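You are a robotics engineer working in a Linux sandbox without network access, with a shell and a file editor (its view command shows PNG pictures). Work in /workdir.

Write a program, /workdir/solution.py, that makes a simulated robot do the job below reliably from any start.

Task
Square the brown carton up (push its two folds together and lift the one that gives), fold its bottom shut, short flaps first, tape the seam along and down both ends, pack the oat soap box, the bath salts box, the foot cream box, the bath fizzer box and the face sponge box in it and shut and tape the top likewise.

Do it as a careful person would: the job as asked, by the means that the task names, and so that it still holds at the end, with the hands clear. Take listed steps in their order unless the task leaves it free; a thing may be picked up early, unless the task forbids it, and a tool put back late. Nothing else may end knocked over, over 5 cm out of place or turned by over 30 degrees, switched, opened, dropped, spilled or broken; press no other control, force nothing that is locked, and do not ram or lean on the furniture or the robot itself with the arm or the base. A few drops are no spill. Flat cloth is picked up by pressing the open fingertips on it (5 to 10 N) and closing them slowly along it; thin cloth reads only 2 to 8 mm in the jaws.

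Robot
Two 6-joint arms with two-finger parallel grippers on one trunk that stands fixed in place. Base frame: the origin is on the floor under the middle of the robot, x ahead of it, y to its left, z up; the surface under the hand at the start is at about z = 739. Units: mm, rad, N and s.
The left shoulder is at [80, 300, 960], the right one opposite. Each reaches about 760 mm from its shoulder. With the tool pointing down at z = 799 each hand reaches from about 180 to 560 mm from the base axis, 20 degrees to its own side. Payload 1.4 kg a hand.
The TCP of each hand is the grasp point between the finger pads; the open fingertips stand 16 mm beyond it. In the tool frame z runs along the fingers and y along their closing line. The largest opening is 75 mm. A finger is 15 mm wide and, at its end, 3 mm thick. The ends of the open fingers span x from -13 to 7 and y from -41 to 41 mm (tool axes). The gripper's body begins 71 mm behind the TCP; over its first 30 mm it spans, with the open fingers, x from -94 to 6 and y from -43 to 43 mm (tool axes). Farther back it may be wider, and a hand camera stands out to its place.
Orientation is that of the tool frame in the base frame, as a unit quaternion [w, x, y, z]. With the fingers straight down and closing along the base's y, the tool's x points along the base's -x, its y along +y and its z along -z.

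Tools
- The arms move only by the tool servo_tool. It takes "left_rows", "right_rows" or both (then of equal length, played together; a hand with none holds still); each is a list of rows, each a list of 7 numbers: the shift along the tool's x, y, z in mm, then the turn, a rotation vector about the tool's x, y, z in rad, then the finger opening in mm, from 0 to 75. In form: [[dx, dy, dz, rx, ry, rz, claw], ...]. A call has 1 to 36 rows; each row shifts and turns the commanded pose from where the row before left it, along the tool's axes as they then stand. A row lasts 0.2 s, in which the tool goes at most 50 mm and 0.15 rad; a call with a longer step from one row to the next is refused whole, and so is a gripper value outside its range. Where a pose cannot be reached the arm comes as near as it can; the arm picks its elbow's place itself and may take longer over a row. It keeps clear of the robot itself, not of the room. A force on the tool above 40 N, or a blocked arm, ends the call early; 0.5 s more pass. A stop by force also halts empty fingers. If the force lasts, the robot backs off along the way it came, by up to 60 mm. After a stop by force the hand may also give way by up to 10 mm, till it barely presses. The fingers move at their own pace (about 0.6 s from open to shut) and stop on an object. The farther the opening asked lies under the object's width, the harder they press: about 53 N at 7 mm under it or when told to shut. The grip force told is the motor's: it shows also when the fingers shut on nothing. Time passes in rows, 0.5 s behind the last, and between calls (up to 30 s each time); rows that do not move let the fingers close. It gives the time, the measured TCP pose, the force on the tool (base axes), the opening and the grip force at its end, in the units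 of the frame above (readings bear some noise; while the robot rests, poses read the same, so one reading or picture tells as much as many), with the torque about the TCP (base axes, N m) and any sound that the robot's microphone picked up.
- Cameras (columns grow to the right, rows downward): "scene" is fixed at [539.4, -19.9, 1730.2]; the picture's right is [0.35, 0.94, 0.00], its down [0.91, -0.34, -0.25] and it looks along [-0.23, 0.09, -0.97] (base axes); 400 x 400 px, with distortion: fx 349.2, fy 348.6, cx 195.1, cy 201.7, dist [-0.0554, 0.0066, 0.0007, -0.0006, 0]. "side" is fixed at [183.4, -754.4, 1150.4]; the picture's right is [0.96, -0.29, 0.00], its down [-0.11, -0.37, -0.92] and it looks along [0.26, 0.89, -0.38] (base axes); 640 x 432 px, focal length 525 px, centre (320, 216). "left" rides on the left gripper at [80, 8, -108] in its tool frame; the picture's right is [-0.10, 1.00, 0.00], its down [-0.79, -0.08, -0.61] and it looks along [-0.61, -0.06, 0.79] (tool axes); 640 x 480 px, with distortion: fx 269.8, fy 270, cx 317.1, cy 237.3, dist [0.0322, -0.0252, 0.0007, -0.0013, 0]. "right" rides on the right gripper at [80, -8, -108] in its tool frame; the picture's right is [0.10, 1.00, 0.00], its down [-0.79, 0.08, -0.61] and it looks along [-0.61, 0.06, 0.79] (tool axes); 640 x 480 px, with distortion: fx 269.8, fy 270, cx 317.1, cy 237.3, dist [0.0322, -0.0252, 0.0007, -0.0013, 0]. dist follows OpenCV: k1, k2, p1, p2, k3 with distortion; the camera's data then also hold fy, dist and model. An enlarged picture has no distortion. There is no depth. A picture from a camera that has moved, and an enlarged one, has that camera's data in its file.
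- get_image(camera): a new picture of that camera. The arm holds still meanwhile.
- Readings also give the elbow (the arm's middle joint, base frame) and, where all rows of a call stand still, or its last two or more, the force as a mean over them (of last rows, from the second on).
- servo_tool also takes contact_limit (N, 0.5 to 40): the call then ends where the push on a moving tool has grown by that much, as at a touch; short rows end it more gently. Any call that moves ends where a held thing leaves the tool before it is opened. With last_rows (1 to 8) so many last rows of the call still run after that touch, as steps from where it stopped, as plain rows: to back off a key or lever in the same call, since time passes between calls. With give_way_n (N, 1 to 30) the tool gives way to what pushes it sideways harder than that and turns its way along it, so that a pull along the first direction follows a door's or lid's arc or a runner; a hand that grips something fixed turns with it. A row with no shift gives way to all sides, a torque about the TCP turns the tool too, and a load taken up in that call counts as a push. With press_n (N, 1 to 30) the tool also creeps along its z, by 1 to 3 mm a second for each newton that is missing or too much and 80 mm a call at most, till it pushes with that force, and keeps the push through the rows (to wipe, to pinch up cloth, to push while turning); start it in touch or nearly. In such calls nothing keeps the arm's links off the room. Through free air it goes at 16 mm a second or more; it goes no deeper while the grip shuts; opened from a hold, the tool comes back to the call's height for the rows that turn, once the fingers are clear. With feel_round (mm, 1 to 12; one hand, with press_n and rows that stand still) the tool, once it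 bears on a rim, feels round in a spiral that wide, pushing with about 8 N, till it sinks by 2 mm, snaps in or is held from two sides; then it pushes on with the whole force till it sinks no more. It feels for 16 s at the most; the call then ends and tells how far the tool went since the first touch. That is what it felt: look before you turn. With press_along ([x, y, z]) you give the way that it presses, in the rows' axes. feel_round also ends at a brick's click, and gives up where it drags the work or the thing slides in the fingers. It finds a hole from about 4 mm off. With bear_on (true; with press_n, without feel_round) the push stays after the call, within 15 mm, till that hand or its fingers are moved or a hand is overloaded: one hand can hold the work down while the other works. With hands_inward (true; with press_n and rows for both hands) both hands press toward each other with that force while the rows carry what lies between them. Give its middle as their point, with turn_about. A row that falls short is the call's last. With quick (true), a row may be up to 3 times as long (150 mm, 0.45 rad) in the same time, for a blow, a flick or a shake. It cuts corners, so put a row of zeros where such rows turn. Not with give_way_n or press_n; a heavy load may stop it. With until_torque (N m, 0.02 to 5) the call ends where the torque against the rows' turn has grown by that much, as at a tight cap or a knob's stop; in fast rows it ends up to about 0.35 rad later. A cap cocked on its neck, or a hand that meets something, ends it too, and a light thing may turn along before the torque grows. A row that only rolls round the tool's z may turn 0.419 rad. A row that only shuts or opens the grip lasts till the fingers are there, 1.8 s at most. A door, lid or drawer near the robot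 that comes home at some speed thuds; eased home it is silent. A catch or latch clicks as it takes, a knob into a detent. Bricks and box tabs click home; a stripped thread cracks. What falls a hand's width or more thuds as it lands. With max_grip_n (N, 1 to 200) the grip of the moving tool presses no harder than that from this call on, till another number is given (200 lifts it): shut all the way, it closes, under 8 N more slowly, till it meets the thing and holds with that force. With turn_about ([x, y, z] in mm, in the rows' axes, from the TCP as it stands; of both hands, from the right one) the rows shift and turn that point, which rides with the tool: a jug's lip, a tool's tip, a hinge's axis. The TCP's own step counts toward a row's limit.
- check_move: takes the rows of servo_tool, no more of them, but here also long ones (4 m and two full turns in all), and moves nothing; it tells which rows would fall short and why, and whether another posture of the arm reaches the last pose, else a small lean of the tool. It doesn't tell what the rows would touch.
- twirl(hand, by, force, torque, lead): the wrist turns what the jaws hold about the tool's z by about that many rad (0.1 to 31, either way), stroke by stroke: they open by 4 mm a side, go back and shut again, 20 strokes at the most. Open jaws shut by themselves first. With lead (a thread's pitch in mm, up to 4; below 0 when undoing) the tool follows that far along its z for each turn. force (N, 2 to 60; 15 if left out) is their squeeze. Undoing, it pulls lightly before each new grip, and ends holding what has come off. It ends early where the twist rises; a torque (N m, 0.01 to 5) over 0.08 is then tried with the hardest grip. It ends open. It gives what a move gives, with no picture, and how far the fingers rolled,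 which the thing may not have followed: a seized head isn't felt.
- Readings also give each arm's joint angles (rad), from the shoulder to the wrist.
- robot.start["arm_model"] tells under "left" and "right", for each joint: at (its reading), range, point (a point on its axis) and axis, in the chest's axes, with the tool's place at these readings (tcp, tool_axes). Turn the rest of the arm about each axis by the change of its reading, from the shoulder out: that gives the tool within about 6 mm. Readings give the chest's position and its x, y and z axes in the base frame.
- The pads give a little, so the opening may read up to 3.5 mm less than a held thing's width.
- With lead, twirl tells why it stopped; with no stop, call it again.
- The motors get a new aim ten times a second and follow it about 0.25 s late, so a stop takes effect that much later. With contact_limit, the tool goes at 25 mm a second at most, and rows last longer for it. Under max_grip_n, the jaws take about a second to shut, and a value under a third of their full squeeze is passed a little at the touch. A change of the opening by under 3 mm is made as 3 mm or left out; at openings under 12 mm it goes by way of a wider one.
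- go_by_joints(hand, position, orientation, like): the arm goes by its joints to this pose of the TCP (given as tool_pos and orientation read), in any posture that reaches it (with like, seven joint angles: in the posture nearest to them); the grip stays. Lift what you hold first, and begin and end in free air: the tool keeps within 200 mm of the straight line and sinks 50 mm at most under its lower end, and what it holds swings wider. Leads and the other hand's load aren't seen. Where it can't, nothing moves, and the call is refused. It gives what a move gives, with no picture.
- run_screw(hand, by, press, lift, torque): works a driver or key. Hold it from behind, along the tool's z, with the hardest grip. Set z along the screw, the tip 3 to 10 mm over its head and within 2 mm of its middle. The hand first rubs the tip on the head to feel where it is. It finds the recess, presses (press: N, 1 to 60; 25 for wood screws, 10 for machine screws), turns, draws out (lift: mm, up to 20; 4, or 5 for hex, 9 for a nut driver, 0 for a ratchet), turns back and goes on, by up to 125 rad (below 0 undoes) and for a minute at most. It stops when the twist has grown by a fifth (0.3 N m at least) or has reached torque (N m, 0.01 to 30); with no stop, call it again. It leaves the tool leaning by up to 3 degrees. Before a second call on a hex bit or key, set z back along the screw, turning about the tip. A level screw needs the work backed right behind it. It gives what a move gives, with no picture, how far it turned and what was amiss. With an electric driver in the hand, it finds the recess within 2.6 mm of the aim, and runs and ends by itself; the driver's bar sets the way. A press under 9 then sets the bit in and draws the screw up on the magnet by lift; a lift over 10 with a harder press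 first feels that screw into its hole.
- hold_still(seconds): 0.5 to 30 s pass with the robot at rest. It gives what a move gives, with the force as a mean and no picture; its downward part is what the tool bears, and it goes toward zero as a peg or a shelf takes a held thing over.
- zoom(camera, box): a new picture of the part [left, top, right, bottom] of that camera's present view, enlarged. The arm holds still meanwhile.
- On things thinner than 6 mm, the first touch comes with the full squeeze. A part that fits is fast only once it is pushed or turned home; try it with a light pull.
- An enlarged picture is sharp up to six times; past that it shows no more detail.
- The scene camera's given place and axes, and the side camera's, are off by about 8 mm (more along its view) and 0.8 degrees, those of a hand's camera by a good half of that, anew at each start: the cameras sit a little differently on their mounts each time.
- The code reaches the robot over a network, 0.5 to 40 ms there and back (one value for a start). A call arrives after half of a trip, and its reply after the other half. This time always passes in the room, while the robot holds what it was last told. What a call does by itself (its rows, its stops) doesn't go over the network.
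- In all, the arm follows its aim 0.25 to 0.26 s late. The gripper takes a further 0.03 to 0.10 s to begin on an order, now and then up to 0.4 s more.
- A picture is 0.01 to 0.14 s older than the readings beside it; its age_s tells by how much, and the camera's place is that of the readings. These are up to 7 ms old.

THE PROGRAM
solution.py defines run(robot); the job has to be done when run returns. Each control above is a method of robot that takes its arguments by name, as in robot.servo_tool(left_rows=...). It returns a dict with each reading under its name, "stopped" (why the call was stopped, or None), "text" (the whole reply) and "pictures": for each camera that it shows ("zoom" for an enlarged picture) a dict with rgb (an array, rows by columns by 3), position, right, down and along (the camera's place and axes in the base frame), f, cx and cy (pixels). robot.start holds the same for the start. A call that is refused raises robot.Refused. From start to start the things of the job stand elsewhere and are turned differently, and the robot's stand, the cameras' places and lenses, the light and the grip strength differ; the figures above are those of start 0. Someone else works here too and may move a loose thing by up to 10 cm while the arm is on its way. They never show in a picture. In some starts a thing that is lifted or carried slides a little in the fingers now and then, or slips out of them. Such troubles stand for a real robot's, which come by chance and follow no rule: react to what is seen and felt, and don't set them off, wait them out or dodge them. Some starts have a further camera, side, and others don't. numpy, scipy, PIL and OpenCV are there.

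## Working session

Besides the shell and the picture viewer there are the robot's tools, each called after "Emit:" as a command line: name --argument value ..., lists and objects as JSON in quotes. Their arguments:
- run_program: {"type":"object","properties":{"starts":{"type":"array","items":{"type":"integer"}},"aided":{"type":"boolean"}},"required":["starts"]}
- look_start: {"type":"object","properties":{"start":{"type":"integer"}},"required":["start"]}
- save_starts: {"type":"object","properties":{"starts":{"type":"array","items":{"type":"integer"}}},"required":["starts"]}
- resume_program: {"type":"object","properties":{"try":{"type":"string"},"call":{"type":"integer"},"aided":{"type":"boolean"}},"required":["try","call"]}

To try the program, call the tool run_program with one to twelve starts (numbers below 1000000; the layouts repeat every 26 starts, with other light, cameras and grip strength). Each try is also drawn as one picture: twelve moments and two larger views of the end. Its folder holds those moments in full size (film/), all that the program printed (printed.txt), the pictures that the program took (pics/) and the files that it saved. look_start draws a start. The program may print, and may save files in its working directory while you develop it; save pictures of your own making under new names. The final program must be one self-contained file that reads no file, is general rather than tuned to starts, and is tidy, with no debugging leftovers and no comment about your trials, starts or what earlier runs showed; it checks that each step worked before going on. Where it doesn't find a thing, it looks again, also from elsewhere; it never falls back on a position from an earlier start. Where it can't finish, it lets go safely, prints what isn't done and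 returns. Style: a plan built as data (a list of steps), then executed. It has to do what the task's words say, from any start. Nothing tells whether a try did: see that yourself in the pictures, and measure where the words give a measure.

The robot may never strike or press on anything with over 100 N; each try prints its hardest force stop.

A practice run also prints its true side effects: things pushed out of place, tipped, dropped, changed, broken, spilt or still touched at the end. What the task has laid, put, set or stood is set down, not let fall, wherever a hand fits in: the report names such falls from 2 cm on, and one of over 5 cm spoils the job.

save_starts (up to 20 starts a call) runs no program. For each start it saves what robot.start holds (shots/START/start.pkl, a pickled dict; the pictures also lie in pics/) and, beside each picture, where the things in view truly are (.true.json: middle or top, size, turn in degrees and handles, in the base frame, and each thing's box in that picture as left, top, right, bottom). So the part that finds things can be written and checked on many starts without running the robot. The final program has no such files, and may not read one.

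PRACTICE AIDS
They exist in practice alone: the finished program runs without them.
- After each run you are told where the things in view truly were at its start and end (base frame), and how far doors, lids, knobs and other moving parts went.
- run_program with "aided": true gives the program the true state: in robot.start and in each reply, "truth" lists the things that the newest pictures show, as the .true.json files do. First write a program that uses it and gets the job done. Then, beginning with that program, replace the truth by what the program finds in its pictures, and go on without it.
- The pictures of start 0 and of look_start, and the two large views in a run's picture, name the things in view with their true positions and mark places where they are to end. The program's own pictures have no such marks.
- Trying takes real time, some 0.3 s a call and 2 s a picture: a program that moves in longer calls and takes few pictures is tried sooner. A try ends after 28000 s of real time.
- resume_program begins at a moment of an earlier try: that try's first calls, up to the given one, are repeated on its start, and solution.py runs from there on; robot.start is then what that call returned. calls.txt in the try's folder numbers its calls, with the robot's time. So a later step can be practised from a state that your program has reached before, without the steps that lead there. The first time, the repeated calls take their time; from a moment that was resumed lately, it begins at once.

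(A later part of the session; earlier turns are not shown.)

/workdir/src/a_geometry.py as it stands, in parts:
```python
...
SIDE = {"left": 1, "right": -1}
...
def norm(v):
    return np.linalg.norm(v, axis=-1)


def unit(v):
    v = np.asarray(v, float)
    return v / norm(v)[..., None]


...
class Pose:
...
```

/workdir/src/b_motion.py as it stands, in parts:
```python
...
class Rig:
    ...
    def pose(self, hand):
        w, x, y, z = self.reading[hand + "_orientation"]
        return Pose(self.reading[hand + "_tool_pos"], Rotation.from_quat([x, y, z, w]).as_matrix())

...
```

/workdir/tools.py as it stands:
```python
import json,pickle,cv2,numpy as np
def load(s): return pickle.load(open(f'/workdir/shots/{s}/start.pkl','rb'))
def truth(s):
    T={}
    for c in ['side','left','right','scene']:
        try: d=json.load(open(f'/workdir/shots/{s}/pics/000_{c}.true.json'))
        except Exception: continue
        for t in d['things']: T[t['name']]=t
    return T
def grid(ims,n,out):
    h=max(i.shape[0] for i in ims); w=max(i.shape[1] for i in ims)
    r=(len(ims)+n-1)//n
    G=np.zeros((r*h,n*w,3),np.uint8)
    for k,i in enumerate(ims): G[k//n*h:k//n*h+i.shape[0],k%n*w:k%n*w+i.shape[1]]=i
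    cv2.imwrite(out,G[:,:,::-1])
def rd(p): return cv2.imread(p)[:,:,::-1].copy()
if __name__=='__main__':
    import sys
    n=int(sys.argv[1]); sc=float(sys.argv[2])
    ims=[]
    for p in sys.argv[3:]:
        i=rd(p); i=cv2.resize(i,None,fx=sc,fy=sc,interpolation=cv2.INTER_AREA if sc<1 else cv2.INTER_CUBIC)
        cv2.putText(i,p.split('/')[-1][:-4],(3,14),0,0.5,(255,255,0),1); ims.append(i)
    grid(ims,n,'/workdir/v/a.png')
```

```bash
cd /workdir && cat dev/dbg.py dev/acts.py && cat solution.py && cat dev/dry2.py
```

```text
import sys,os,glob,pickle,time; sys.path[:0]=['/workdir/src','/workdir/dev','/workdir']
from b_motion import *
from lib import carton as _carton, proj as _proj, cams
np.set_printoptions(precision=1,suppress=True,linewidth=170)
DRY=bool(os.environ.get('DRY'))
class Spy:
    """wraps the robot: keeps truth, reports odd texts, saves state for resuming"""
    def __init__(s,robot):
        s._r=robot; s.Refused=robot.Refused; s.T={}; s.keep=None; s.log={}; s.start=robot.start
        if 'left_tool_pos' not in s.start: s.start=robot.hold_still(seconds=.5)
        s._note(s.start); s.last=s.start
    def _note(s,r):
        if 'truth' in r: s.T={t['name'].replace('brown carton ',''):t for t in r['truth']}
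    @staticmethod
    def key(r): return (r['clock'],*r['left_tool_pos'],*r['right_tool_pos'])
    def saved(s):
        if DRY: return s._r.saved
        key=s.key(s.start)
        if key[0]<1: return None
        for f in sorted(glob.glob('/workdir/runs/*/state2.pkl'))[::-1]:
            D=pickle.load(open(f,'rb')); K=[k for k in D if -.01<=key[0]-k[0]<3 and np.abs(np.array(k[1:])-key[1:]).max()<1.5]
            if K: return pickle.loads(D[max(K)][0])
        print('no saved state')
    def save(s):
        if s.keep and not DRY: s.log[s.key(s.last)]=(pickle.dumps(s.keep()),s.T); pickle.dump(s.log,open('state2.pkl','wb'))
    def __getattr__(s,n):
        f=getattr(s._r,n)
        def g(**k):
            r=f(**k); s._note(r)
            if 'left_tool_pos' in r: s.last=r
            if n=='servo_tool':
                for l in r['text'].split('\n'):
                    if l and not l.startswith(('left_','right_','clock','chest')) and 'joints allow' not in l and 'stops so far' not in l: print('  >>',l[:250])
            s.save(); return r
        return g
def rig_of(robot):
    spy=Spy(robot); rig=Rig(spy); st=spy.saved(); rig.mem={}
    if st: rig.arms,rig.blocks,rig.mem=st
    spy.keep=lambda:(rig.arms,rig.blocks,rig.mem)
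    if DRY: robot.rig=rig
    return rig
def st(rig,n='',hands=SIDE):
    if DRY: return
    T=rig.robot.T; o=[n]
    for h in hands: o.append('%s e%s F%s w%.0f'%(h[0].upper(),np.round(rig.pose(h)@rig.arms[h].load.contact-rig.arms[h].aim.pose@rig.arms[h].load.contact).astype(int),np.round(rig.force(h)).astype(int),rig.width(h)))
    try:
        c,th=true_carton(rig); o.append('c%s u%d w%d th%d'%(np.round(c.p).astype(int),heading(c.R[:,0]),np.degrees(np.arcsin(np.clip(c.R[2,1],-1,1))),th))
    except Exception: pass
    o.append(' '.join('%s%d'%(''.join(x[0] for x in k.replace('back','kack').split()[:2]),round(T[k]['now'])) for k in sorted(T,key=lambda k:k.split()[::-1]) if 'flap' in k and abs(T[k]['now'])>1))
    print(*o,flush=True)
def true_carton(rig):
    c,R,th,o=_carton(rig.robot.T); return Pose(c,R),th
def snap(rig,n,box=(130,60,430,350),hands=SIDE):
    T={}
    if box: rig.robot.zoom(camera='side',box=list(box)); T=rig.robot.T
    rig.robot.get_image(camera='scene'); rig.robot.T={**T,**rig.robot.T}; rig.robot.save(); st(rig,n,hands)
def true_blocks(rig,T,table):
    rig.blocks['table']=Block(Pose((900,0,table-50)),vec(750,1200,50))
    for k,t in T.items():
        if 'size' in t and 'centre' in t and 'carton' not in k: rig.blocks[k]=Block(Pose(t['centre'],turn(UP,t['yaw'])),np.array(t['size'])/2)
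def zs(rig,p,half=50,start=4):
    import tools
    u,v=_proj(tools.load(start)['pictures']['scene'],p); rig.robot.zoom(camera='scene',box=[int(u-half),int(v-half),int(u+half),int(v+half)])
from dbg import *
DOWN=axes(-UP,-EX)
def park(rig,h): rig.travel(h,Aim(Pose((300,330*SIDE[h],960),turn(EY,-15)@DOWN),0))
def stand(rig,first,last):
    def make(h,az,fl):
        def aim(c,bend,g,back=0):
            F=c.R@turn(EX,bend); z=F@turn(UP,az)@EY
            return Aim(Pose(c@(0,-51,77)-F[:,1]*(62+back),axes(z,fl*np.cross(z,F[:,2]))),g)
        W=[aim(first+-UP*15,-22,70,45),aim(first+-UP*15,-22,70),aim(first,-22,20),aim(first,-22,0)]
        e=Pose((0,126,-79))
        for t in np.linspace(0,1,7)[1:]:
            c=Pose((first@e).toward(last@e,min(1,1.5*t)).p,first.toward(last,t).R)@e.inverse()
            W.append(aim(c,-22+19*max(0,2*t-1),0))
        return {h:W+[aim(last,-3,40),aim(last,-3,40,50)]}
    rig.blocks['carton']=Block(first,vec(116,126,79))
    s,o,P=rig.choose(make,itertools.product(SIDE,range(-50,51,10),(1,-1)),['carton','other arm']); print(s,o)
    (h,W),=P.items()
    park(rig,OTHER[h]); rig.travel(h,W[0]); snap(rig,'pre'); rig.move({h:W[1:4]},rest=2); snap(rig,'grip')
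    rig.move({h:W[4:7]},rest=3); snap(rig,'half'); rig.move({h:W[7:-2]},15); snap(rig,'up'); rig.move({h:W[-2]},rest=2); rig.move({h:W[-1]})
    rig.blocks['carton']=Block(last,vec(116,126,79)); snap(rig,'free')
def start4(rig):
    rig.blocks['table']=Block(Pose((900,0,686)),vec(750,1200,50))
    rig.blocks['gifts']=Block(Pose((620,175,760)),vec(145,100,24)); rig.blocks['board']=Block(Pose((720,-200,850)),vec(60,200,120))
    rig.blocks['gun']=Block(Pose((450,-540,770)),vec(170,85,34))
def top_frame(c):
    x=c.R[:,0]*np.sign(c.R[:,0]@vec(-.5,1,0)); return Pose(c.p+51*c.R[:,1]*np.sign(c.R[2,1]),axes(UP,x))
RIDGE=vec(-sin(42),0,-cos(42))
SA=(-10,0,15,30,45,60,80,100,120,138)
def short_path(top,h,l0,l1,f,f1=0):
    s=SIDE[h]; W=[]
    for a in SA:
        l=np.interp(a,(15,75),(l0,l1)); ff=np.interp(a,(30,100),(f,f1))
        R=axes(vec(-s*np.tan(np.radians(l)),-np.tan(np.radians(ff)),-1),EX*s)
        out=vec(-s*sin(a),0,cos(a)); n=vec(s*cos(a),0,sin(a)); ridge=R@RIDGE
        if ridge@n<0: p=vec(s*110,0,-4)+75*out+2*n-np.interp(a,(0,30),(36,26))*ridge; n=unit(vec(s*ridge[2],0,-s*ridge[0]))
        else: p=vec(s*110,0,-4)+np.interp(a,(30,60),(50,55))*out+2*n
        W.append(Aim(top@tip_at(p+4*n,R),0,-top.R@n*np.clip(a/5,0,6)))
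    return {h:[Aim(W[0].pose+top.R@vec(40*s,0,25),0)]+W}
def short_flaps(rig,top):
    for s in (1,-1): rig.blocks['long%d'%s]=Block(top@Pose((0,s*77,-50)),vec(110,2,126))
    s,o,P=rig.choose(lambda *o:{**short_path(top,'left',*o),**short_path(top,'right',*o)},itertools.product((5,),(36,),(0,10,20,30)),['carton']); print(s,o)
    for s in (1,-1): del rig.blocks['long%d'%s]
    for h in ('right','left'): rig.travel(h,P[h][0])
    rig.move(P,10,rest=2); snap(rig,'in')
    rig.move({h:[w._replace(force=ZERO) for w in P[h][-2:3:-1]] for h in SIDE},15); snap(rig,'back')
TURNS=[turn(UP,az)@turn(EY,-t)@turn(UP,r-az)@DOWN for t in (0,15,30,45,60,75) for az in np.linspace(0,360,max(1,round(22*sin(t))),endpoint=False) for r in range(0,360,30)]
def long_flap(top,s,a): return Block(top@Pose((0,s*77,0),turn(EX,s*a))@Pose((0,0,37.5)),vec(112,2,37.5))
def long_path(top,h,R):
    s=-SIDE[h]; W=[]
    for a in (-10,0,20,40,60,75,90):
        out=vec(0,-s*sin(a),cos(a)); n=vec(0,s*cos(a),sin(a))
        W.append(Aim(tip_at(top@(vec(0,s*77,0)+np.interp(a,(30,90),(66 if h=="left" else 58,50))*out+5*n),R),0,-top.R@n*np.clip(a/2,0,7),[long_flap(top,s,a)] if a in (0,90) else ()))
    return {h:[Aim(W[0].pose+top.R@vec(0,40*s,10),0)]+W}
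def carry(rig,first,last):
    """move the standing carton by a long flap; first,last = top frames"""
    def make(h,s,az,fl):
        z=turn(EY,az)@-UP; g=Pose((0,s*77,62),axes(z,fl*np.cross(z,EY))); up=vec(0,0,4)
        return {h:[Aim((first@g).back(70),60),Aim(first@g,60),Aim(first@g,0)]+[Aim(first.toward(last,t)@g+up,0) for t in np.linspace(0,1,5)]+[Aim(last@g+-up,0),Aim(last@g+-up,40),Aim((last@g).back(70),40)]}
    s,o,P=rig.choose(make,itertools.product(SIDE,(1,-1),range(-50,51,10),(1,-1)),['carton','other arm']); print('carry',s,o)
    (h,W),=P.items(); park(rig,OTHER[h]); rig.travel(h,W[0]); rig.move({h:W[1:3]},rest=2); rig.move({h:W[3:-1]},15,rest=2); rig.move({h:W[-1]})
    rig.blocks['carton']=Block(last+-51*UP,vec(116,79,126))
def gun_at(p,X,lam):
    x=-X*sin(lam)-UP*cos(lam); y=-X*cos(lam)+UP*sin(lam); return Pose(p,np.c_[x,y,np.cross(x,y)])
def gun_grasp(s,L,flip): return Pose((-s,46,0),axes(vec(sin(L),0,-cos(L)),-flip*vec(cos(L),0,sin(L))))
GUN_BALLS=np.array([(0,0,z,13) for z in (-18,0,18)]+[(-12,22,z,10) for z in (-18,18)]+[(-45,15,0,28)]+[(-102+29*cos(a),70+29*sin(a),0,28) for a in range(0,360,45)]+[(x,46,0,17) for x in range(-170,-290,-28)],float)
def gun_load(g):
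    i=g.inverse(); return Load(np.c_[i@GUN_BALLS[:,:3],GUN_BALLS[:,3]],5,i@(-125,55,-3),i.p)
def view(rig,h,target,eye):
    cam=axes(vec(-.61,-.06*SIDE[h],.79),vec(-.1*SIDE[h],1,0)); d=unit(target-eye)
    def make(a):
        R=axes(d,turn(d,a)@vec(.01,-1,0))@cam.T; return {h:[Aim(Pose(eye-R@vec(80,8*SIDE[h],-108),R),75)]}
    s,o,P=rig.choose(make,[(a,) for a in range(-180,180,15)]); assert s>0,('no view',s)
    rig.travel(h,P[h][0]); return rig.robot.get_image(camera=h)['pictures'][h]
def true_gun(rig,guess):
    G=rig.robot.T.get('red tape gun')
    if not G or DRY: return guess
    print('gun',G['centre'],G['yaw'],G['tilt'],G['handles']); R=turn(UP,G['yaw']); return Pose(G['handles'][0]-R@vec(-237,46,0),R)
def pick_gun(rig,gun,g):
    h='right'; rig.travel(h,Aim(gun@g+UP*80,60)); rig.move({h:[Aim(gun@g,60),Aim(gun@g,0)]},15,rest=3); rig.arms[h].load=gun_load(g); rig.shift(h,UP*60,speed=15); st(rig,'picked',[h])
def put_gun(rig,gun,g):
    h='right'; rig.move({h:[Aim(gun@g+UP*50),Aim(gun@g+UP*10)]}); rig.move({h:Aim(gun@g,0,-UP*5)},6,rest=1); rig.arms[h].load=NO_LOAD; rig.arms[h].aim=Aim(gun@g,0); rig.grip(h,60); rig.shift(h,UP*100)
def tape_line(top,lam0=5,lam1=62,down=50):
    """(roller centre, normal, lambda)"""
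    L=[(vec(-126,0,-down),-EX,lam0),(vec(-126,0,-20),-EX,lam0)]
    for a in (0,30,60,90): n=vec(-cos(a),0,sin(a)); L.append((vec(-114,0,3)+12*n,n,lam0))
    for x in (-70,-30,10,60): L.append((vec(x,0,15),UP,np.interp(x,(-30,114),(lam0,lam1))))
    for a in (90,60,30,0): n=vec(cos(a),0,sin(a)); L.append((vec(114,0,3)+12*n,n,lam1))
    L+=[(vec(126,0,-20),EX,lam1),(vec(126,0,-down),EX,lam1)]
    return [(gun_at(top@p,top.R[:,0],l),top.R@n) for p,n,l in L]
def long_flaps(rig,top):
    s,o,P=pair(rig,lambda h,*o:long_path(top,h,*o),[(R,) for R in TURNS],['carton']); print('long',s,[(R[0][:,2],R[0][:,0]) for R in o])
    for h in ('right','left'): rig.travel(h,P[h][0])
    for a,b in ((1,4),(4,6),(6,8)): rig.move({h:P[h][a:b] for h in SIDE},10,rest=2); snap(rig,b)
    rig.move({h:[w._replace(force=ZERO) for w in P[h][-2:1:-1]] for h in SIDE},15); snap(rig,'back')
def pair(rig,make,options,ignore,keep=8):
    best={}
    for h in SIDE:
        L=[(o,make(h,*o)) for o in options]; best[h]=sorted(L,key=lambda e:-rig.ease(e[1],[*ignore,'other arm'],-.3))[:keep]
    s,o,P=rig.choose(lambda a,b:{**a[1],**b[1]},itertools.product(best['left'],best['right']),ignore); return s,(o[0][0],o[1][0]),P
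WEDGE=np.array([(x,y,-87) for x in (-78,6) for y in (-18,18)],float)
def roof_path(top,s,h,R,x=0,last=85):
    F=top@Pose((x,s*77,0),turn(UP,90*s)); W=WEDGE@R.T@F.R
    slope=np.degrees(np.arctan2(-W[:,0],W[:,2])).max()
    if not 52<slope<66: return None
    ridge=vec(-sin(slope),0,cos(slope)); P=[]
    for a in (0,15,35,55,70,last):
        out=vec(-sin(a),0,cos(a)); b=max(a,slope); n=vec(cos(b),0,sin(b))
        p=75*out-np.interp(a,(0,55),(36,24))*ridge if a<slope else 51*out
        P.append(Aim(tip_at(F@(p+5*n),R),0,-F.R@unit(n+.2*UP)*np.clip(a/2,0,7)))
    P=[Aim(P[0].pose+UP*60,0)]+P
    return {h:[p._replace(near=[long_flap(top,-s,OTHERFLAP[0]),Block(top+-UP*90,vec(114,79,86))]) for p in P]}
OTHERFLAP=[80]
def long_flap_fold(rig,top,s,hands):
    e,o,P=rig.choose(lambda h,R:roof_path(top,s,h,R),[(h,R) for h in hands for R in TURNS if roof_path(top,s,h,R)],['carton']); h,R=o; print('roof',e,h,R[:,2],R[:,0])
    rig.travel(h,P[h][0])
    for a,b in ((1,3),(3,4),(4,5),(5,7)): rig.move({h:P[h][a:b]},10,rest=2); snap(rig,b,hands=[h])
    rig.wait(10); rig.shift(h,UP*110,speed=12); snap(rig,'back')
def hold_aim(top,x,z,grip,F,lean=35,y=0): return Aim(top@tip_at(vec(x,y,z),axes(vec(-sin(lean),0,-cos(lean)),EX)),grip,-UP*F)
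import sys; sys.path.insert(0,'/workdir/dev')
from acts import *
def run(robot):
    rig=rig_of(robot); D=[]; rng=np.random.default_rng(1)
    rig.blocks['table']=Block(Pose((900,0,750)),vec(750,1200,50)); rig.blocks['board']=Block(Pose((800,0,850)),vec(150,600,140))
    def out(h): rig.travel(h,Aim(Pose((180,600*SIDE[h],1020),turn(UP,65*SIDE[h])@turn(EY,-25)@DOWN),75))
    def keep(r,k): D.append(dict(kind=k,pic=list(r['pictures'].values())[0],truth=r.get('truth'),reading={a:b for a,b in rig.reading.items() if a not in('pictures','truth')}))
    for h in SIDE: out(h)
    keep(rig.robot.get_image(camera='scene'),'scene')
    for x in (0,200):
        for y in (0,200): keep(rig.robot.zoom(camera='scene',box=[x,y,x+200,y+200]),'zoom')
    for h in SIDE:
        n=0
        while n<16:
            q=rng.uniform(JOINT_LOW+.1,JOINT_HIGH-.1); P=tool_pose(h,q); eye=P@(80,0,-108); d=P.R@vec(-.61,0,.79)
            if d[2]>-.6 or not 930<eye[2]<1150: continue
            hit=eye+d*(738-eye[2])/d[2]
            if not(400<hit[0]<600 and -150<hit[1]*SIDE[h]<300) or joints(h,P)[1]<.1 or norm(joints(h,P)[0]-q)>.01 or rig.gaps(h,q)[0]<30: continue
            rig.travel(h,Aim(P,75)); rig.wait(.5); keep(rig.robot.get_image(camera=h),h); n+=1
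        out(h)
    pickle.dump(D,open('views.pkl','wb'))
import sys,os; os.environ['DRY']='1'; sys.path[:0]=['/workdir/dev','/workdir','/workdir/src']
from dbg import *
import tools,runpy,traceback
class Refused(Exception): pass
class Dry:
    Refused=Refused
    def __init__(s,n):
        s.S=tools.load(n%26); s.T=list(tools.truth(n%26).values()); s.start=dict(s.S,truth=s.T); s.t=0; s.saved=None; s.rig=None
        if len(sys.argv)>2:
            d='/workdir/runs/%03d_start%d/'%(int(sys.argv[2]),int(sys.argv[1])); t=[float(l.split()[1]) for l in open(d+'calls.txt') if l.split()[0]==sys.argv[3]][0]
            if os.path.exists(d+'state2.pkl'):
                D=pickle.load(open(d+'state2.pkl','rb')); k=max(k for k in D if k[0]<=t+.06); s.saved=pickle.loads(D[k][0]); s.T=list(D[k][1].values())
                s.start=dict(s.S,truth=s.T)
            else:
                D=pickle.load(open(d+'state.pkl','rb')); k=max(k for k in D if k[0]<=t+.06); cmd,g,T=D[k]; s.T=T or s.T
                s.saved=({h:Arm(h,Pose(*cmd[h]),g[h]) for h in SIDE},{},{}); s.start=dict(s.S,truth=s.T)
    def rep(s,**k):
        r=dict(s.S,text='clock:',truth=s.T,pictures={},clock=s.t,stopped=None); r.update(k)
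        for h,a in s.rig.arms.items():
            q=Rotation.from_matrix(a.aim.pose.R).as_quat(); r[h+'_tool_pos']=list(a.aim.pose.p); r[h+'_orientation']=[q[3],*q[:3]]; r[h+'_width']=max(a.aim.grip,22 if a.load.weight>3 else 3); r[h+'_force']=list(-a.aim.force)
        return r
    def servo_tool(s,**k):
        s.t+=.2*max(len(v) for v in k.values())+.5
        for h,a in s.rig.arms.items():
            m=joints(h,a.aim.pose)[1]; m2=joints(h,a.command)[1]; g=s.rig.gaps(h,a.joints(),ignore=('carton',))[0]
            if h+'_rows' in k and (min(m,m2)<.01 or g<3): print('  !',h,[f.lineno for f in traceback.extract_stack() if 'solution' in f.filename or '/src/' in f.filename and 'motion' not in f.filename],'margin %.2f %.2f gap %d'%(m,m2,g),[k for k,b in [*enumerate(ROBOT_BLOCKS),*s.rig.blocks.items()] if k!='carton' and block_gap(a.balls(a.joints()),b)[0]<3])
        return s.rep()
    def hold_still(s,seconds): return s.rep()
    def get_image(s,camera): return s.rep(pictures={camera:s.S['pictures'][camera]})
    def zoom(s,camera,box): return s.rep(pictures={'zoom':s.S['pictures'][camera]})
os.makedirs('/tmp/dry',exist_ok=True); os.chdir('/tmp/dry'); t=time.time(); R=Dry(int(sys.argv[1]))
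runpy.run_path('/workdir/solution.py')['run'](R); print('dry ok: cpu %.1f robot %.0f s'%(time.time()-t,R.t))
```

```bash
cd /workdir && cat dev/lib.py | head -60; cat tools.py; python3 -c "
import pickle
D=pickle.load(open('runs/052_start10/views.pkl','rb'))
for d in D[:7]:
    print(d['kind'],{k:(v if k!='rgb' else v.shape) for k,v in d['pic'].items()})
print(D[6]['reading'])
for t in D[0]['truth']: print(t)
"; ls -la runs/052_start10 runs/052_start4 | head -40
```

```text
from kin import *
import cv2,pickle,time,os
class Bot:
    def __init__(s,robot):
        s.r=robot; s.last=robot.start; s.cmd={}; s.grip={}; s.T={}
        if 'left_tool_pos' not in s.last: s.last=robot.hold_still(seconds=0.5)
        s.note(s.last)
        for h in SIDE: s.cmd[h]=s.pose(h); s.grip[h]=75. if s.last[h+'_width']>73 else (0. if s.last[h+'_grasp_force']>3 else s.last[h+'_width'])
        import glob
        if s.last['clock']>1:
            key=s.key()
            for f in sorted(glob.glob('/workdir/runs/*/state.pkl'))[::-1]:
                D=pickle.load(open(f,'rb')); K=[k for k in D if k[0]<=key[0]+.01 and np.abs(np.array(k[1:])-key[1:]).max()<1.5 and key[0]-k[0]<3]
                if K: s.cmd,s.grip=D[max(K)][:2]; break
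            else: print('no saved state')
        s.log={}
    def key(s): return (s.last['clock'],*s.last['left_tool_pos'],*s.last['right_tool_pos'])
    def save(s): s.log[s.key()]=(dict(s.cmd),dict(s.grip),s.last.get('truth')); pickle.dump(s.log,open('state.pkl','wb'))
    def note(s,r):
        if 'left_tool_pos' in r: s.last=r
        if 'truth' in r: s.T={t['name'].replace('brown carton ',''):t for t in r['truth']}
        return r
    def pose(s,h): return np.array(s.last[h+'_tool_pos'],float),quat2R(s.last[h+'_orientation'])
    def force(s,h): return np.array(s.last[h+'_force'],float)
    def q(s,h): return np.delete(np.array(s.last[h+'_joint angles']),2)
    def img(s,c): return s.note(s.r.get_image(camera=c))['pictures'][c]
    def zoom(s,c,box): return s.note(s.r.zoom(camera=c,box=[int(b) for b in box]))['pictures']['zoom']
    def servo(s,**k): return s.note(s.r.servo_tool(**k))
    def sync(s,h): s.cmd[h]=s.pose(h)
    def goto(s,h,p,R):
        q,m=ik(h,p,R)
        if m<0: print('  !goto unreachable',h,p,np.round(q,2))
        r=s.note(s.r.go_by_joints(hand=h,position=[float(x) for x in p],orientation=[float(x) for x in R2quat(R)],like=[float(x) for x in np.insert(q,2,0)]))
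        s.cmd[h]=(np.array(p,float),R)
        if r['stopped']: print('  !goto',r['stopped']); s.sync(h)
        s.save()
    def move(s,left=None,right=None,v=25,w=0.14,still=0,**kw):
        """paths: lists of (p,R[,grip]) of equal length"""
        P={h:(x if isinstance(x,list) else [x]) for h,x in (('left',left),('right',right)) if x is not None}
        N=max(len(x) for x in P.values()); tr={h:[(s.cmd[h][0],s.cmd[h][1],s.grip[h])] for h in P}
        for i in range(N):
            seg={}; n=1
            for h in P:
                wp=P[h][min(i,len(P[h])-1)]; p0,R0,g0=tr[h][-1]
                p=p0 if wp[0] is None else np.array(wp[0],float); R=R0 if wp[1] is None else wp[1]; g=wp[2] if len(wp)>2 else g0
                rv=Rot.from_matrix(R0.T@R).as_rotvec(); seg[h]=(p0,R0,p,rv,g)
                n=max(n,int(np.ceil(np.linalg.norm(p-p0)/v-1e-6)),int(np.ceil(np.linalg.norm(rv)/w-1e-6)))
            for h,(p0,R0,p,rv,g) in seg.items():
                for k in range(1,n+1): tr[h].append((p0+(p-p0)*k/n,R0@Rot.from_rotvec(rv*k/n).as_matrix(),g))
        for h in P:
            tr[h]+=[tr[h][-1]]*still
            ms=[ik(h,p,R) for p,R,g in tr[h]]; k=int(np.argmin([m[1] for m in ms]))
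            if ms[k][1]<0: print('  !unreachable',h,k,tr[h][k][0],np.round(ms[k][0],2).tolist(),round(ms[k][1],2))
        n=len(next(iter(tr.values())))-1
        for a in range(0,n,36):
            e=min(n,a+36); rows={}
            for h in P:
                t=tr[h]; rows[h+'_rows']=[[float(x) for x in (*(t[k][1].T@(t[k+1][0]-t[k][0])),*Rot.from_matrix(t[k][1].T@t[k+1][1]).as_rotvec(),t[k+1][2])] for k in range(a,e)]
            r=s.servo(**rows,**kw)
            head=r['text'].split('clock:')[0].strip()
import json,pickle,cv2,numpy as np
def load(s): return pickle.load(open(f'/workdir/shots/{s}/start.pkl','rb'))
def truth(s):
    T={}
    for c in ['side','left','right','scene']:
        try: d=json.load(open(f'/workdir/shots/{s}/pics/000_{c}.true.json'))
        except Exception: continue
        for t in d['things']: T[t['name']]=t
    return T
def grid(ims,n,out):
    h=max(i.shape[0] for i in ims); w=max(i.shape[1] for i in ims)
    r=(len(ims)+n-1)//n
    G=np.zeros((r*h,n*w,3),np.uint8)
    for k,i in enumerate(ims): G[k//n*h:k//n*h+i.shape[0],k%n*w:k%n*w+i.shape[1]]=i
    cv2.imwrite(out,G[:,:,::-1])
def rd(p): return cv2.imread(p)[:,:,::-1].copy()
if __name__=='__main__':
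    import sys
    n=int(sys.argv[1]); sc=float(sys.argv[2])
    ims=[]
    for p in sys.argv[3:]:
        i=rd(p); i=cv2.resize(i,None,fx=sc,fy=sc,interpolation=cv2.INTER_AREA if sc<1 else cv2.INTER_CUBIC)
        cv2.putText(i,p.split('/')[-1][:-4],(3,14),0,0.5,(255,255,0),1); ims.append(i)
    grid(ims,n,'/workdir/v/a.png')
scene {'position': array([ 759.8,  442.5, 2055.1]), 'right': array([-0.3855,  0.9227,  0.    ]), 'down': array([ 0.8582,  0.3585, -0.3673]), 'along': array([-0.3389, -0.1416, -0.9301]), 'f': 469.4, 'cx': 195.1, 'cy': 201.7, 'fy': 468.5, 'dist': array([-0.0554,  0.0066,  0.0007, -0.0006,  0.    ]), 'model': 'radial', 'age_s': 0.058, 'rgb': (400, 400, 3)}
zoom {'position': array([ 759.8,  442.5, 2055.1]), 'right': array([-0.3855,  0.9227,  0.    ]), 'down': array([ 0.8582,  0.3585, -0.3673]), 'along': array([-0.3389, -0.1416, -0.9301]), 'f': 917.6, 'cx': 389.4, 'cy': 403.2, 'age_s': 0.068, 'rgb': (400, 400, 3)}
zoom {'position': array([ 759.8,  442.5, 2055.1]), 'right': array([-0.3855,  0.9227,  0.    ]), 'down': array([ 0.8582,  0.3585, -0.3673]), 'along': array([-0.3389, -0.1416, -0.9301]), 'f': 920.3, 'cx': 389.7, 'cy': 3.4, 'age_s': 0.078, 'rgb': (400, 400, 3)}
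zoom {'position': array([ 759.8,  442.5, 2055.1]), 'right': array([-0.3855,  0.9227,  0.    ]), 'down': array([ 0.8582,  0.3585, -0.3673]), 'along': array([-0.3389, -0.1416, -0.9301]), 'f': 915.7, 'cx': -9.4, 'cy': 403.2, 'age_s': 0.088, 'rgb': (400, 400, 3)}
zoom {'position': array([ 759.8,  442.5, 2055.1]), 'right': array([-0.3855,  0.9227,  0.    ]), 'down': array([ 0.8582,  0.3585, -0.3673]), 'along': array([-0.3389, -0.1416, -0.9301]), 'f': 918.4, 'cx': -9.6, 'cy': 3.4, 'age_s': 0.041, 'rgb': (400, 400, 3)}
left {'position': array([400.2, 342.3, 986.7]), 'right': array([ 0.7761,  0.5435, -0.3197]), 'down': array([ 0.6025, -0.4896,  0.6304]), 'along': array([ 0.186 , -0.6819, -0.7074]), 'f': 269.8, 'cx': 317.1, 'cy': 237.3, 'fy': 270.0, 'dist': array([ 0.0322, -0.0252,  0.0007, -0.0013,  0.    ]), 'model': 'radial', 'age_s': 0.048, 'rgb': (480, 640, 3)}
left {'position': array([ 523.8,  401.6, 1020.3]), 'right': array([ 0.9393, -0.2961,  0.1731]), 'down': array([-0.3351, -0.6845,  0.6474]), 'along': array([-0.0732, -0.6661, -0.7422]), 'f': 269.8, 'cx': 317.1, 'cy': 237.3, 'fy': 270.0, 'dist': array([ 0.0322, -0.0252,  0.0007, -0.0013,  0.    ]), 'model': 'radial', 'age_s': 0.03, 'rgb': (480, 640, 3)}
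{'stopped': None, 'text': 'clock: 17.8\nleft_tool_pos: [513.8, 314.6, 918.2]\nleft_orientation: [0.089, 0.775, 0.626, 0.023]\nleft_force: [0.8, 0.9, 0.7]\nleft_mean force: [0.73, -0.23, 0.17]\nleft_ft_torque: [-0.01, 0.01, 0.04]\nleft_width: 75.0\nleft_grasp_force: 0.1\nleft_joint angles: [0.024, 0.55, 0.0, 1.367, 1.073, 1.466, -1.751]\nleft_elbow: [218.0, 296.1, 1185.0]\nright_tool_pos: [179.6, -599.9, 1017.5]\nright_orientation: [0.178, 0.526, 0.824, -0.114]\nright_force: [0.1, -0.7, -0.3]\nright_mean force: [0.3, -0.81, 0.27]\nright_ft_torque: [0.02, 0.01, 0.0]\nright_width: 75.0\nright_grasp_force: 0.0\nright_joint angles: [-1.197, -0.024, 0.0, 1.714, 1.028, 1.545, -0.056]\nright_elbow: [65.0, -312.2, 1224.0]\nchest position: [-0.1, -0.0, 960.0]\nchest axes: [[1.0, 0.0, 0.0], [0.0, 1.0, 0.0], [0.0, 0.0, 1.0]]', 'clock': 17.8, 'left_tool_pos': [513.8, 314.6, 918.2], 'left_orientation': [0.089, 0.775, 0.626, 0.023], 'left_force': [0.8, 0.9, 0.7], 'left_mean force': [0.73, -0.23, 0.17], 'left_ft_torque': [-0.01, 0.01, 0.04], 'left_width': 75.0, 'left_grasp_force': 0.1, 'left_joint angles': [0.024, 0.55, 0.0, 1.367, 1.073, 1.466, -1.751], 'left_elbow': [218.0, 296.1, 1185.0], 'right_tool_pos': [179.6, -599.9, 1017.5], 'right_orientation': [0.178, 0.526, 0.824, -0.114], 'right_force': [0.1, -0.7, -0.3], 'right_mean force': [0.3, -0.81, 0.27], 'right_ft_torque': [0.02, 0.01, 0.0], 'right_width': 75.0, 'right_grasp_force': 0.0, 'right_joint angles': [-1.197, -0.024, 0.0, 1.714, 1.028, 1.545, -0.056], 'right_elbow': [65.0, -312.2, 1224.0], 'chest position': [-0.1, -0.0, 960.0], 'chest axes': [[1.0, 0.0, 0.0], [0.0, 1.0, 0.0], [0.0, 0.0, 1.0]]}
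{'name': 'brown carton', 'centre': [402.0, 141.0, 750.0], 'size': [220.0, 101.0, 4.0], 'yaw': -28.0, 'tilt': 0, 'foot_top_z': [748.0, 751.0]}
{'name': 'oat soap box', 'centre': [367.0, 489.0, 771.0], 'size': [82.0, 52.0, 32.0], 'yaw': 147.0, 'tilt': 0, 'foot_top_z': [755.0, 787.0]}
{'name': 'brown carton inside', 'top': [381.0, 102.0, 826.0], 'size': [208.0, 138.0], 'yaw': -28.0}
{'name': 'bath salts box', 'centre': [319.0, 413.0, 774.0], 'size': [90.0, 50.0, 38.0], 'yaw': 152.0, 'tilt': 0, 'foot_top_z': [755.0, 793.0]}
{'name': 'foot cream box', 'centre': [259.0, 502.0, 771.0], 'size': [115.0, 36.0, 32.0], 'yaw': 61.0, 'tilt': 0, 'foot_top_z': [755.0, 787.0]}
{'name': 'bath fizzer box', 'centre': [215.0, 583.0, 775.0], 'size': [50.0, 50.0, 40.0], 'yaw': 55.0, 'tilt': 0, 'foot_top_z': [755.0, 795.0]}
{'name': 'face sponge box', 'centre': [170.0, 505.0, 770.0], 'size': [55.0, 45.0, 30.0], 'yaw': 64.0, 'tilt': 0, 'foot_top_z': [755.0, 785.0]}
{'name': 'gift tray', 'centre': [271.0, 495.0, 754.0], 'size': [190.0, 280.0, 13.0], 'yaw': 59.0, 'tilt': 0, 'foot_top_z': [748.0, 761.0]}
runs/052_start10:
total 32920
drwxr-xr-x  4 agent agent     4096 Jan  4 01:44 .
drwxr-xr-x 54 agent agent     4096 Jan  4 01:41 ..
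-rw-r--r--  1 agent agent     2255 Jan  1  1970 calls.txt
drwxr-xr-x  2 agent agent     4096 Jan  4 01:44 film
-rw-r--r--  1 agent agent  1270186 Jan  1  1970 film.png
drwxr-xr-x  2 agent agent     4096 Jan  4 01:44 pics
-rw-r--r--  1 agent agent      739 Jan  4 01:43 printed.txt
-rw-r--r--  1 agent agent     1304 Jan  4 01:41 solution.py
-rw-r--r--  1 agent agent   332706 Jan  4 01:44 state2.pkl
-rw-r--r--  1 agent agent 32067890 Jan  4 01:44 views.pkl

runs/052_start4:
total 852
drwxr-xr-x  4 agent agent   4096 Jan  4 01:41 .
drwxr-xr-x 54 agent agent   4096 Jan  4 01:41 ..
-rw-r--r--  1 agent agent     19 Jan  1  1970 calls.txt
drwxr-xr-x  2 agent agent   4096 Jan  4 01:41 film
-rw-r--r--  1 agent agent 832114 Jan  1  1970 film.png
drwxr-xr-x  2 agent agent   4096 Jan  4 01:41 pics
-rw-r--r--  1 agent agent   1372 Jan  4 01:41 printed.txt
-rw-r--r--  1 agent agent   1304 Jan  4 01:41 solution.py
-rw-r--r--  1 agent agent   4433 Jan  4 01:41 state2.pkl
```

```bash
cd /workdir && cat > dev/cam.py <<'EOF'
import sys; sys.path[:0]=['/workdir/src','/workdir/dev','/workdir']
from b_motion import *
import pickle,time
np.set_printoptions(precision=2,suppress=True,linewidth=170)
class View:
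    def __init__(s,pic):
        s.rgb=np.asarray(pic['rgb'],np.uint8); R=np.column_stack([pic[k] for k in ('right','down','along')]); s.pose=Pose(pic['position'],Rotation.from_matrix(R).as_matrix())
        s.K=np.array([[pic['f'],0,pic['cx']],[0,pic.get('fy',pic['f']),pic['cy']],[0,0,1.]]); s.dist=np.array(pic.get('dist',np.zeros(5)),float)
    def pixels(s,P):
        c=(np.asarray(P,float)-s.pose.p)@s.pose.R; z=np.maximum(c[...,2],1e-3); x,y=c[...,0]/z,c[...,1]/z
        r2=np.minimum(x*x+y*y,3); k1,k2,p1,p2,k3=s.dist; g=1+r2*(k1+r2*(k2+r2*k3))
        return np.stack([x*g+2*p1*x*y+p2*(r2+2*x*x),y*g+p1*(r2+2*y*y)+2*p2*x*y],-1)*np.diag(s.K)[:2]+s.K[:2,2]
    def ortho(s,z,x0,x1,y0,y1,res):
        X,Y=np.meshgrid(np.arange(x1,x0,-res),np.arange(y1,y0,-res),indexing='ij'); P=np.dstack([X,Y,np.full_like(X,z)])
        uv=np.clip(s.pixels(P),-1e4,1e4).astype(np.float32)
        return cv2.remap(s.rgb,uv,None,cv2.INTER_LINEAR),uv,P
EOF
cat > dev/cal1.py <<'EOF'
from cam import *
import tools
D=pickle.load(open('/workdir/runs/052_start10/views.pkl','rb'))
V=[View(d['pic']) for d in D]
for h in SIDE:
    A=np.array([v.rgb for v,d in zip(V,D) if d['kind']==h]).astype(float)
    cv2.imwrite(f'/workdir/v/med_{h}.png',np.hstack([np.median(A,0)[:,:,::-1],np.clip(A.std(0)*3,0,255)]))
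ims=[v.ortho(748,100,800,-350,600,1.5)[0] for v in V]
tools.grid([ims[i] for i in (0,5,6,7,8,21)],3,'/workdir/v/a.png')
EOF
cd dev && python3 cal1.py
```

```text
[ WARN:0@0.888] global loadsave.cpp:1063 imwrite_ Unsupported depth image for selected encoder is fallbacked to CV_8U.
```

View /workdir/v/a.png

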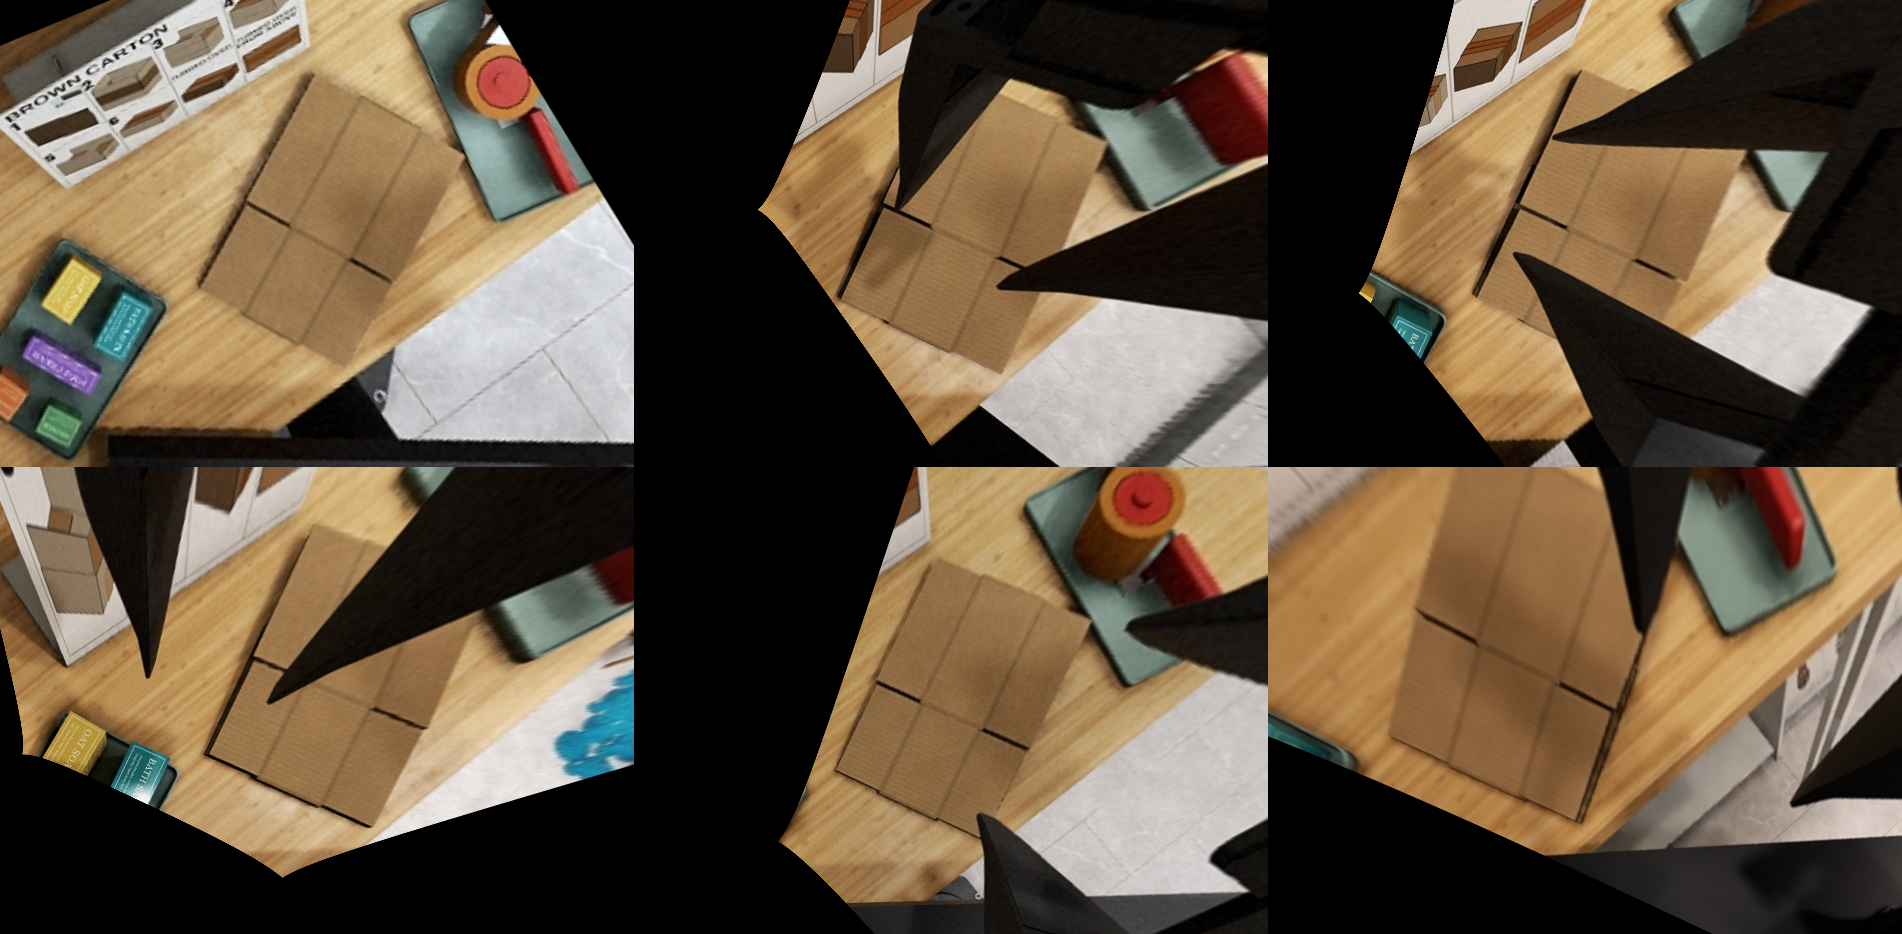

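View /workdir/v/med_left.png

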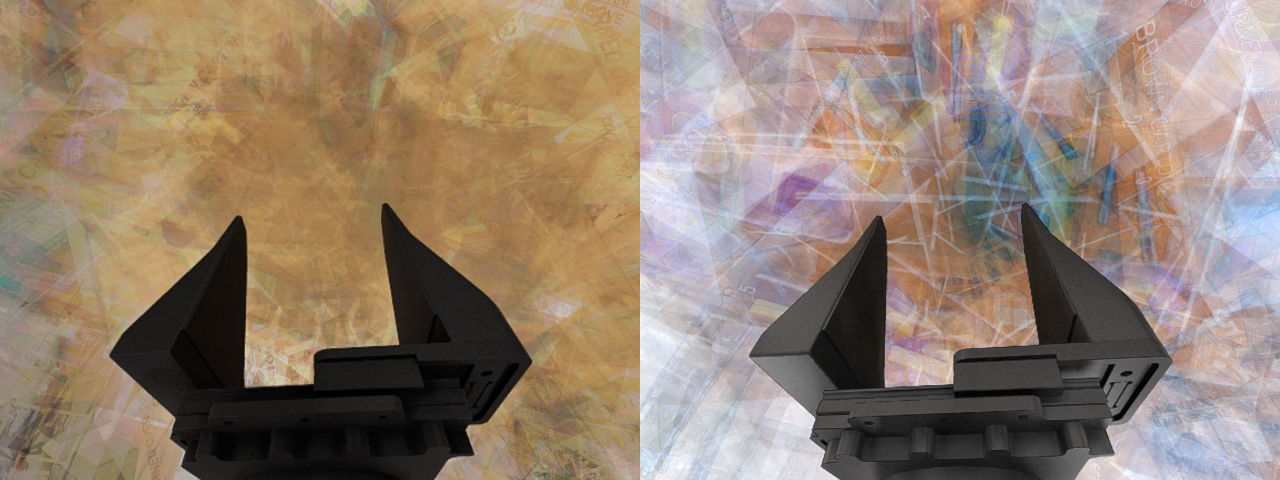

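```bash
cd /workdir/dev && cat > cal2.py <<'EOF'
from cam import *
from scipy.sparse import lil_matrix, csgraph, coo_matrix
D=pickle.load(open('/workdir/runs/052_start10/views.pkl','rb'))[1:]
V=[View(d['pic']) for d in D]
M=np.full((480,640),255,np.uint8); cv2.fillPoly(M,[np.array([(95,355),(225,195),(262,195),(262,340),(370,335),(370,190),(415,190),(550,355),(480,480),(160,480)])],0)
sift=cv2.SIFT_create(contrastThreshold=.012,edgeThreshold=8)
F=[]; t=time.time()
for v,d in zip(V,D):
    m=M if d['kind'] in SIDE else np.full(v.rgb.shape[:2],255,np.uint8)
    g=cv2.cvtColor(v.rgb,cv2.COLOR_RGB2GRAY)
    k,de=sift.detectAndCompute(g,m); uv1=np.array([p.pt for p in k])
    o,uv,P=v.ortho(748,100,800,-500,700,1.2); mo=cv2.erode(cv2.remap(m,uv,None,cv2.INTER_NEAREST),np.ones((11,11)))
    k,de2=sift.detectAndCompute(cv2.cvtColor(o,cv2.COLOR_RGB2GRAY),mo); pt=np.array([p.pt for p in k])-.25
    uv2=v.pixels(np.c_[800-1.2*pt[:,1],700-1.2*pt[:,0],np.full(len(pt),748)])
    de=np.vstack([de,de2]); de=np.sqrt(de/de.sum(1,keepdims=True)); uv=np.vstack([uv1-.25,uv2])
    n=cv2.undistortPoints(uv[:,None],v.K,v.dist)[:,0]
    F.append((uv,n,de))
print([len(f[0]) for f in F],time.time()-t)
E=[]; off=np.cumsum([0]+[len(f[0]) for f in F]); cnt=np.zeros((len(F),len(F)),int)
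for i in range(len(F)):
    for j in range(max(4,i+1),len(F)):
        S=F[i][2]@F[j][2].T; b=S.argmax(1); a=np.arange(len(b)); s1=S[a,b]; mut=S.argmax(0)[b]==a
        far=norm(F[j][0][b][:,None]-F[j][0][None])>4
        s2=np.where(far,S,0).max(1); ok=mut&(np.sqrt(np.abs(1-s1))<.75*np.sqrt(1-s2))
        a,b=a[ok],b[ok]
        r1=unit(np.c_[F[i][1][a],np.ones(len(a))])@V[i].pose.R.T; r2=unit(np.c_[F[j][1][b],np.ones(len(a))])@V[j].pose.R.T
        base=V[j].pose.p-V[i].pose.p; n=np.cross(r1,r2); ok=np.abs(n@base)<.2*norm(base)*np.maximum(norm(np.cross(r1,unit(base))),norm(np.cross(r2,unit(base))))+10
        a,b=a[ok],b[ok]
        if len(a)<12: continue
        Em,inl=cv2.findEssentialMat(F[i][1][a],F[j][1][b],np.eye(3),cv2.RANSAC,.999,.8/270)
        inl=inl[:,0]>0
        if inl.sum()<12: continue
        cnt[i,j]=cnt[j,i]=inl.sum(); E+=[(i,j,F[i][1][a[inl]],F[j][1][b[inl]],off[i]+a[inl],off[j]+b[inl])]
print(cnt.sum(1),time.time()-t); print(cnt[:4].sum(0))
pickle.dump((E,F,off),open('/tmp/m.pkl','wb'))
EOF
python3 cal2.py
```

```text
[1741, 4033, 941, 3279, 2253, 2935, 3213, 2849, 2830, 3331, 2991, 3396, 2600, 3882, 5039, 3073, 3537, 2784, 2044, 2009, 1452, 2132, 1195, 1677, 1691, 1755, 1661, 1765, 2598, 1222, 1267, 1989, 2225, 1962, 1780, 1739] 9.917377471923828
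[  98  428   27  188  229  326  473  665  551  716 1353  816  429 1378  638  666 1702  761  747  889 1233 1041 1126 1398 1336 1128  984 1427 1965   45  609 1364  728
 1230  470  926] 142.89288687705994
[ 0  0  0  0 22 52 33 29 38 13 26 87 24 44 74 53 23 38 15 14  0  0  0 15 12 23  0  0  0  0 21  0 15  0 31 39]
```

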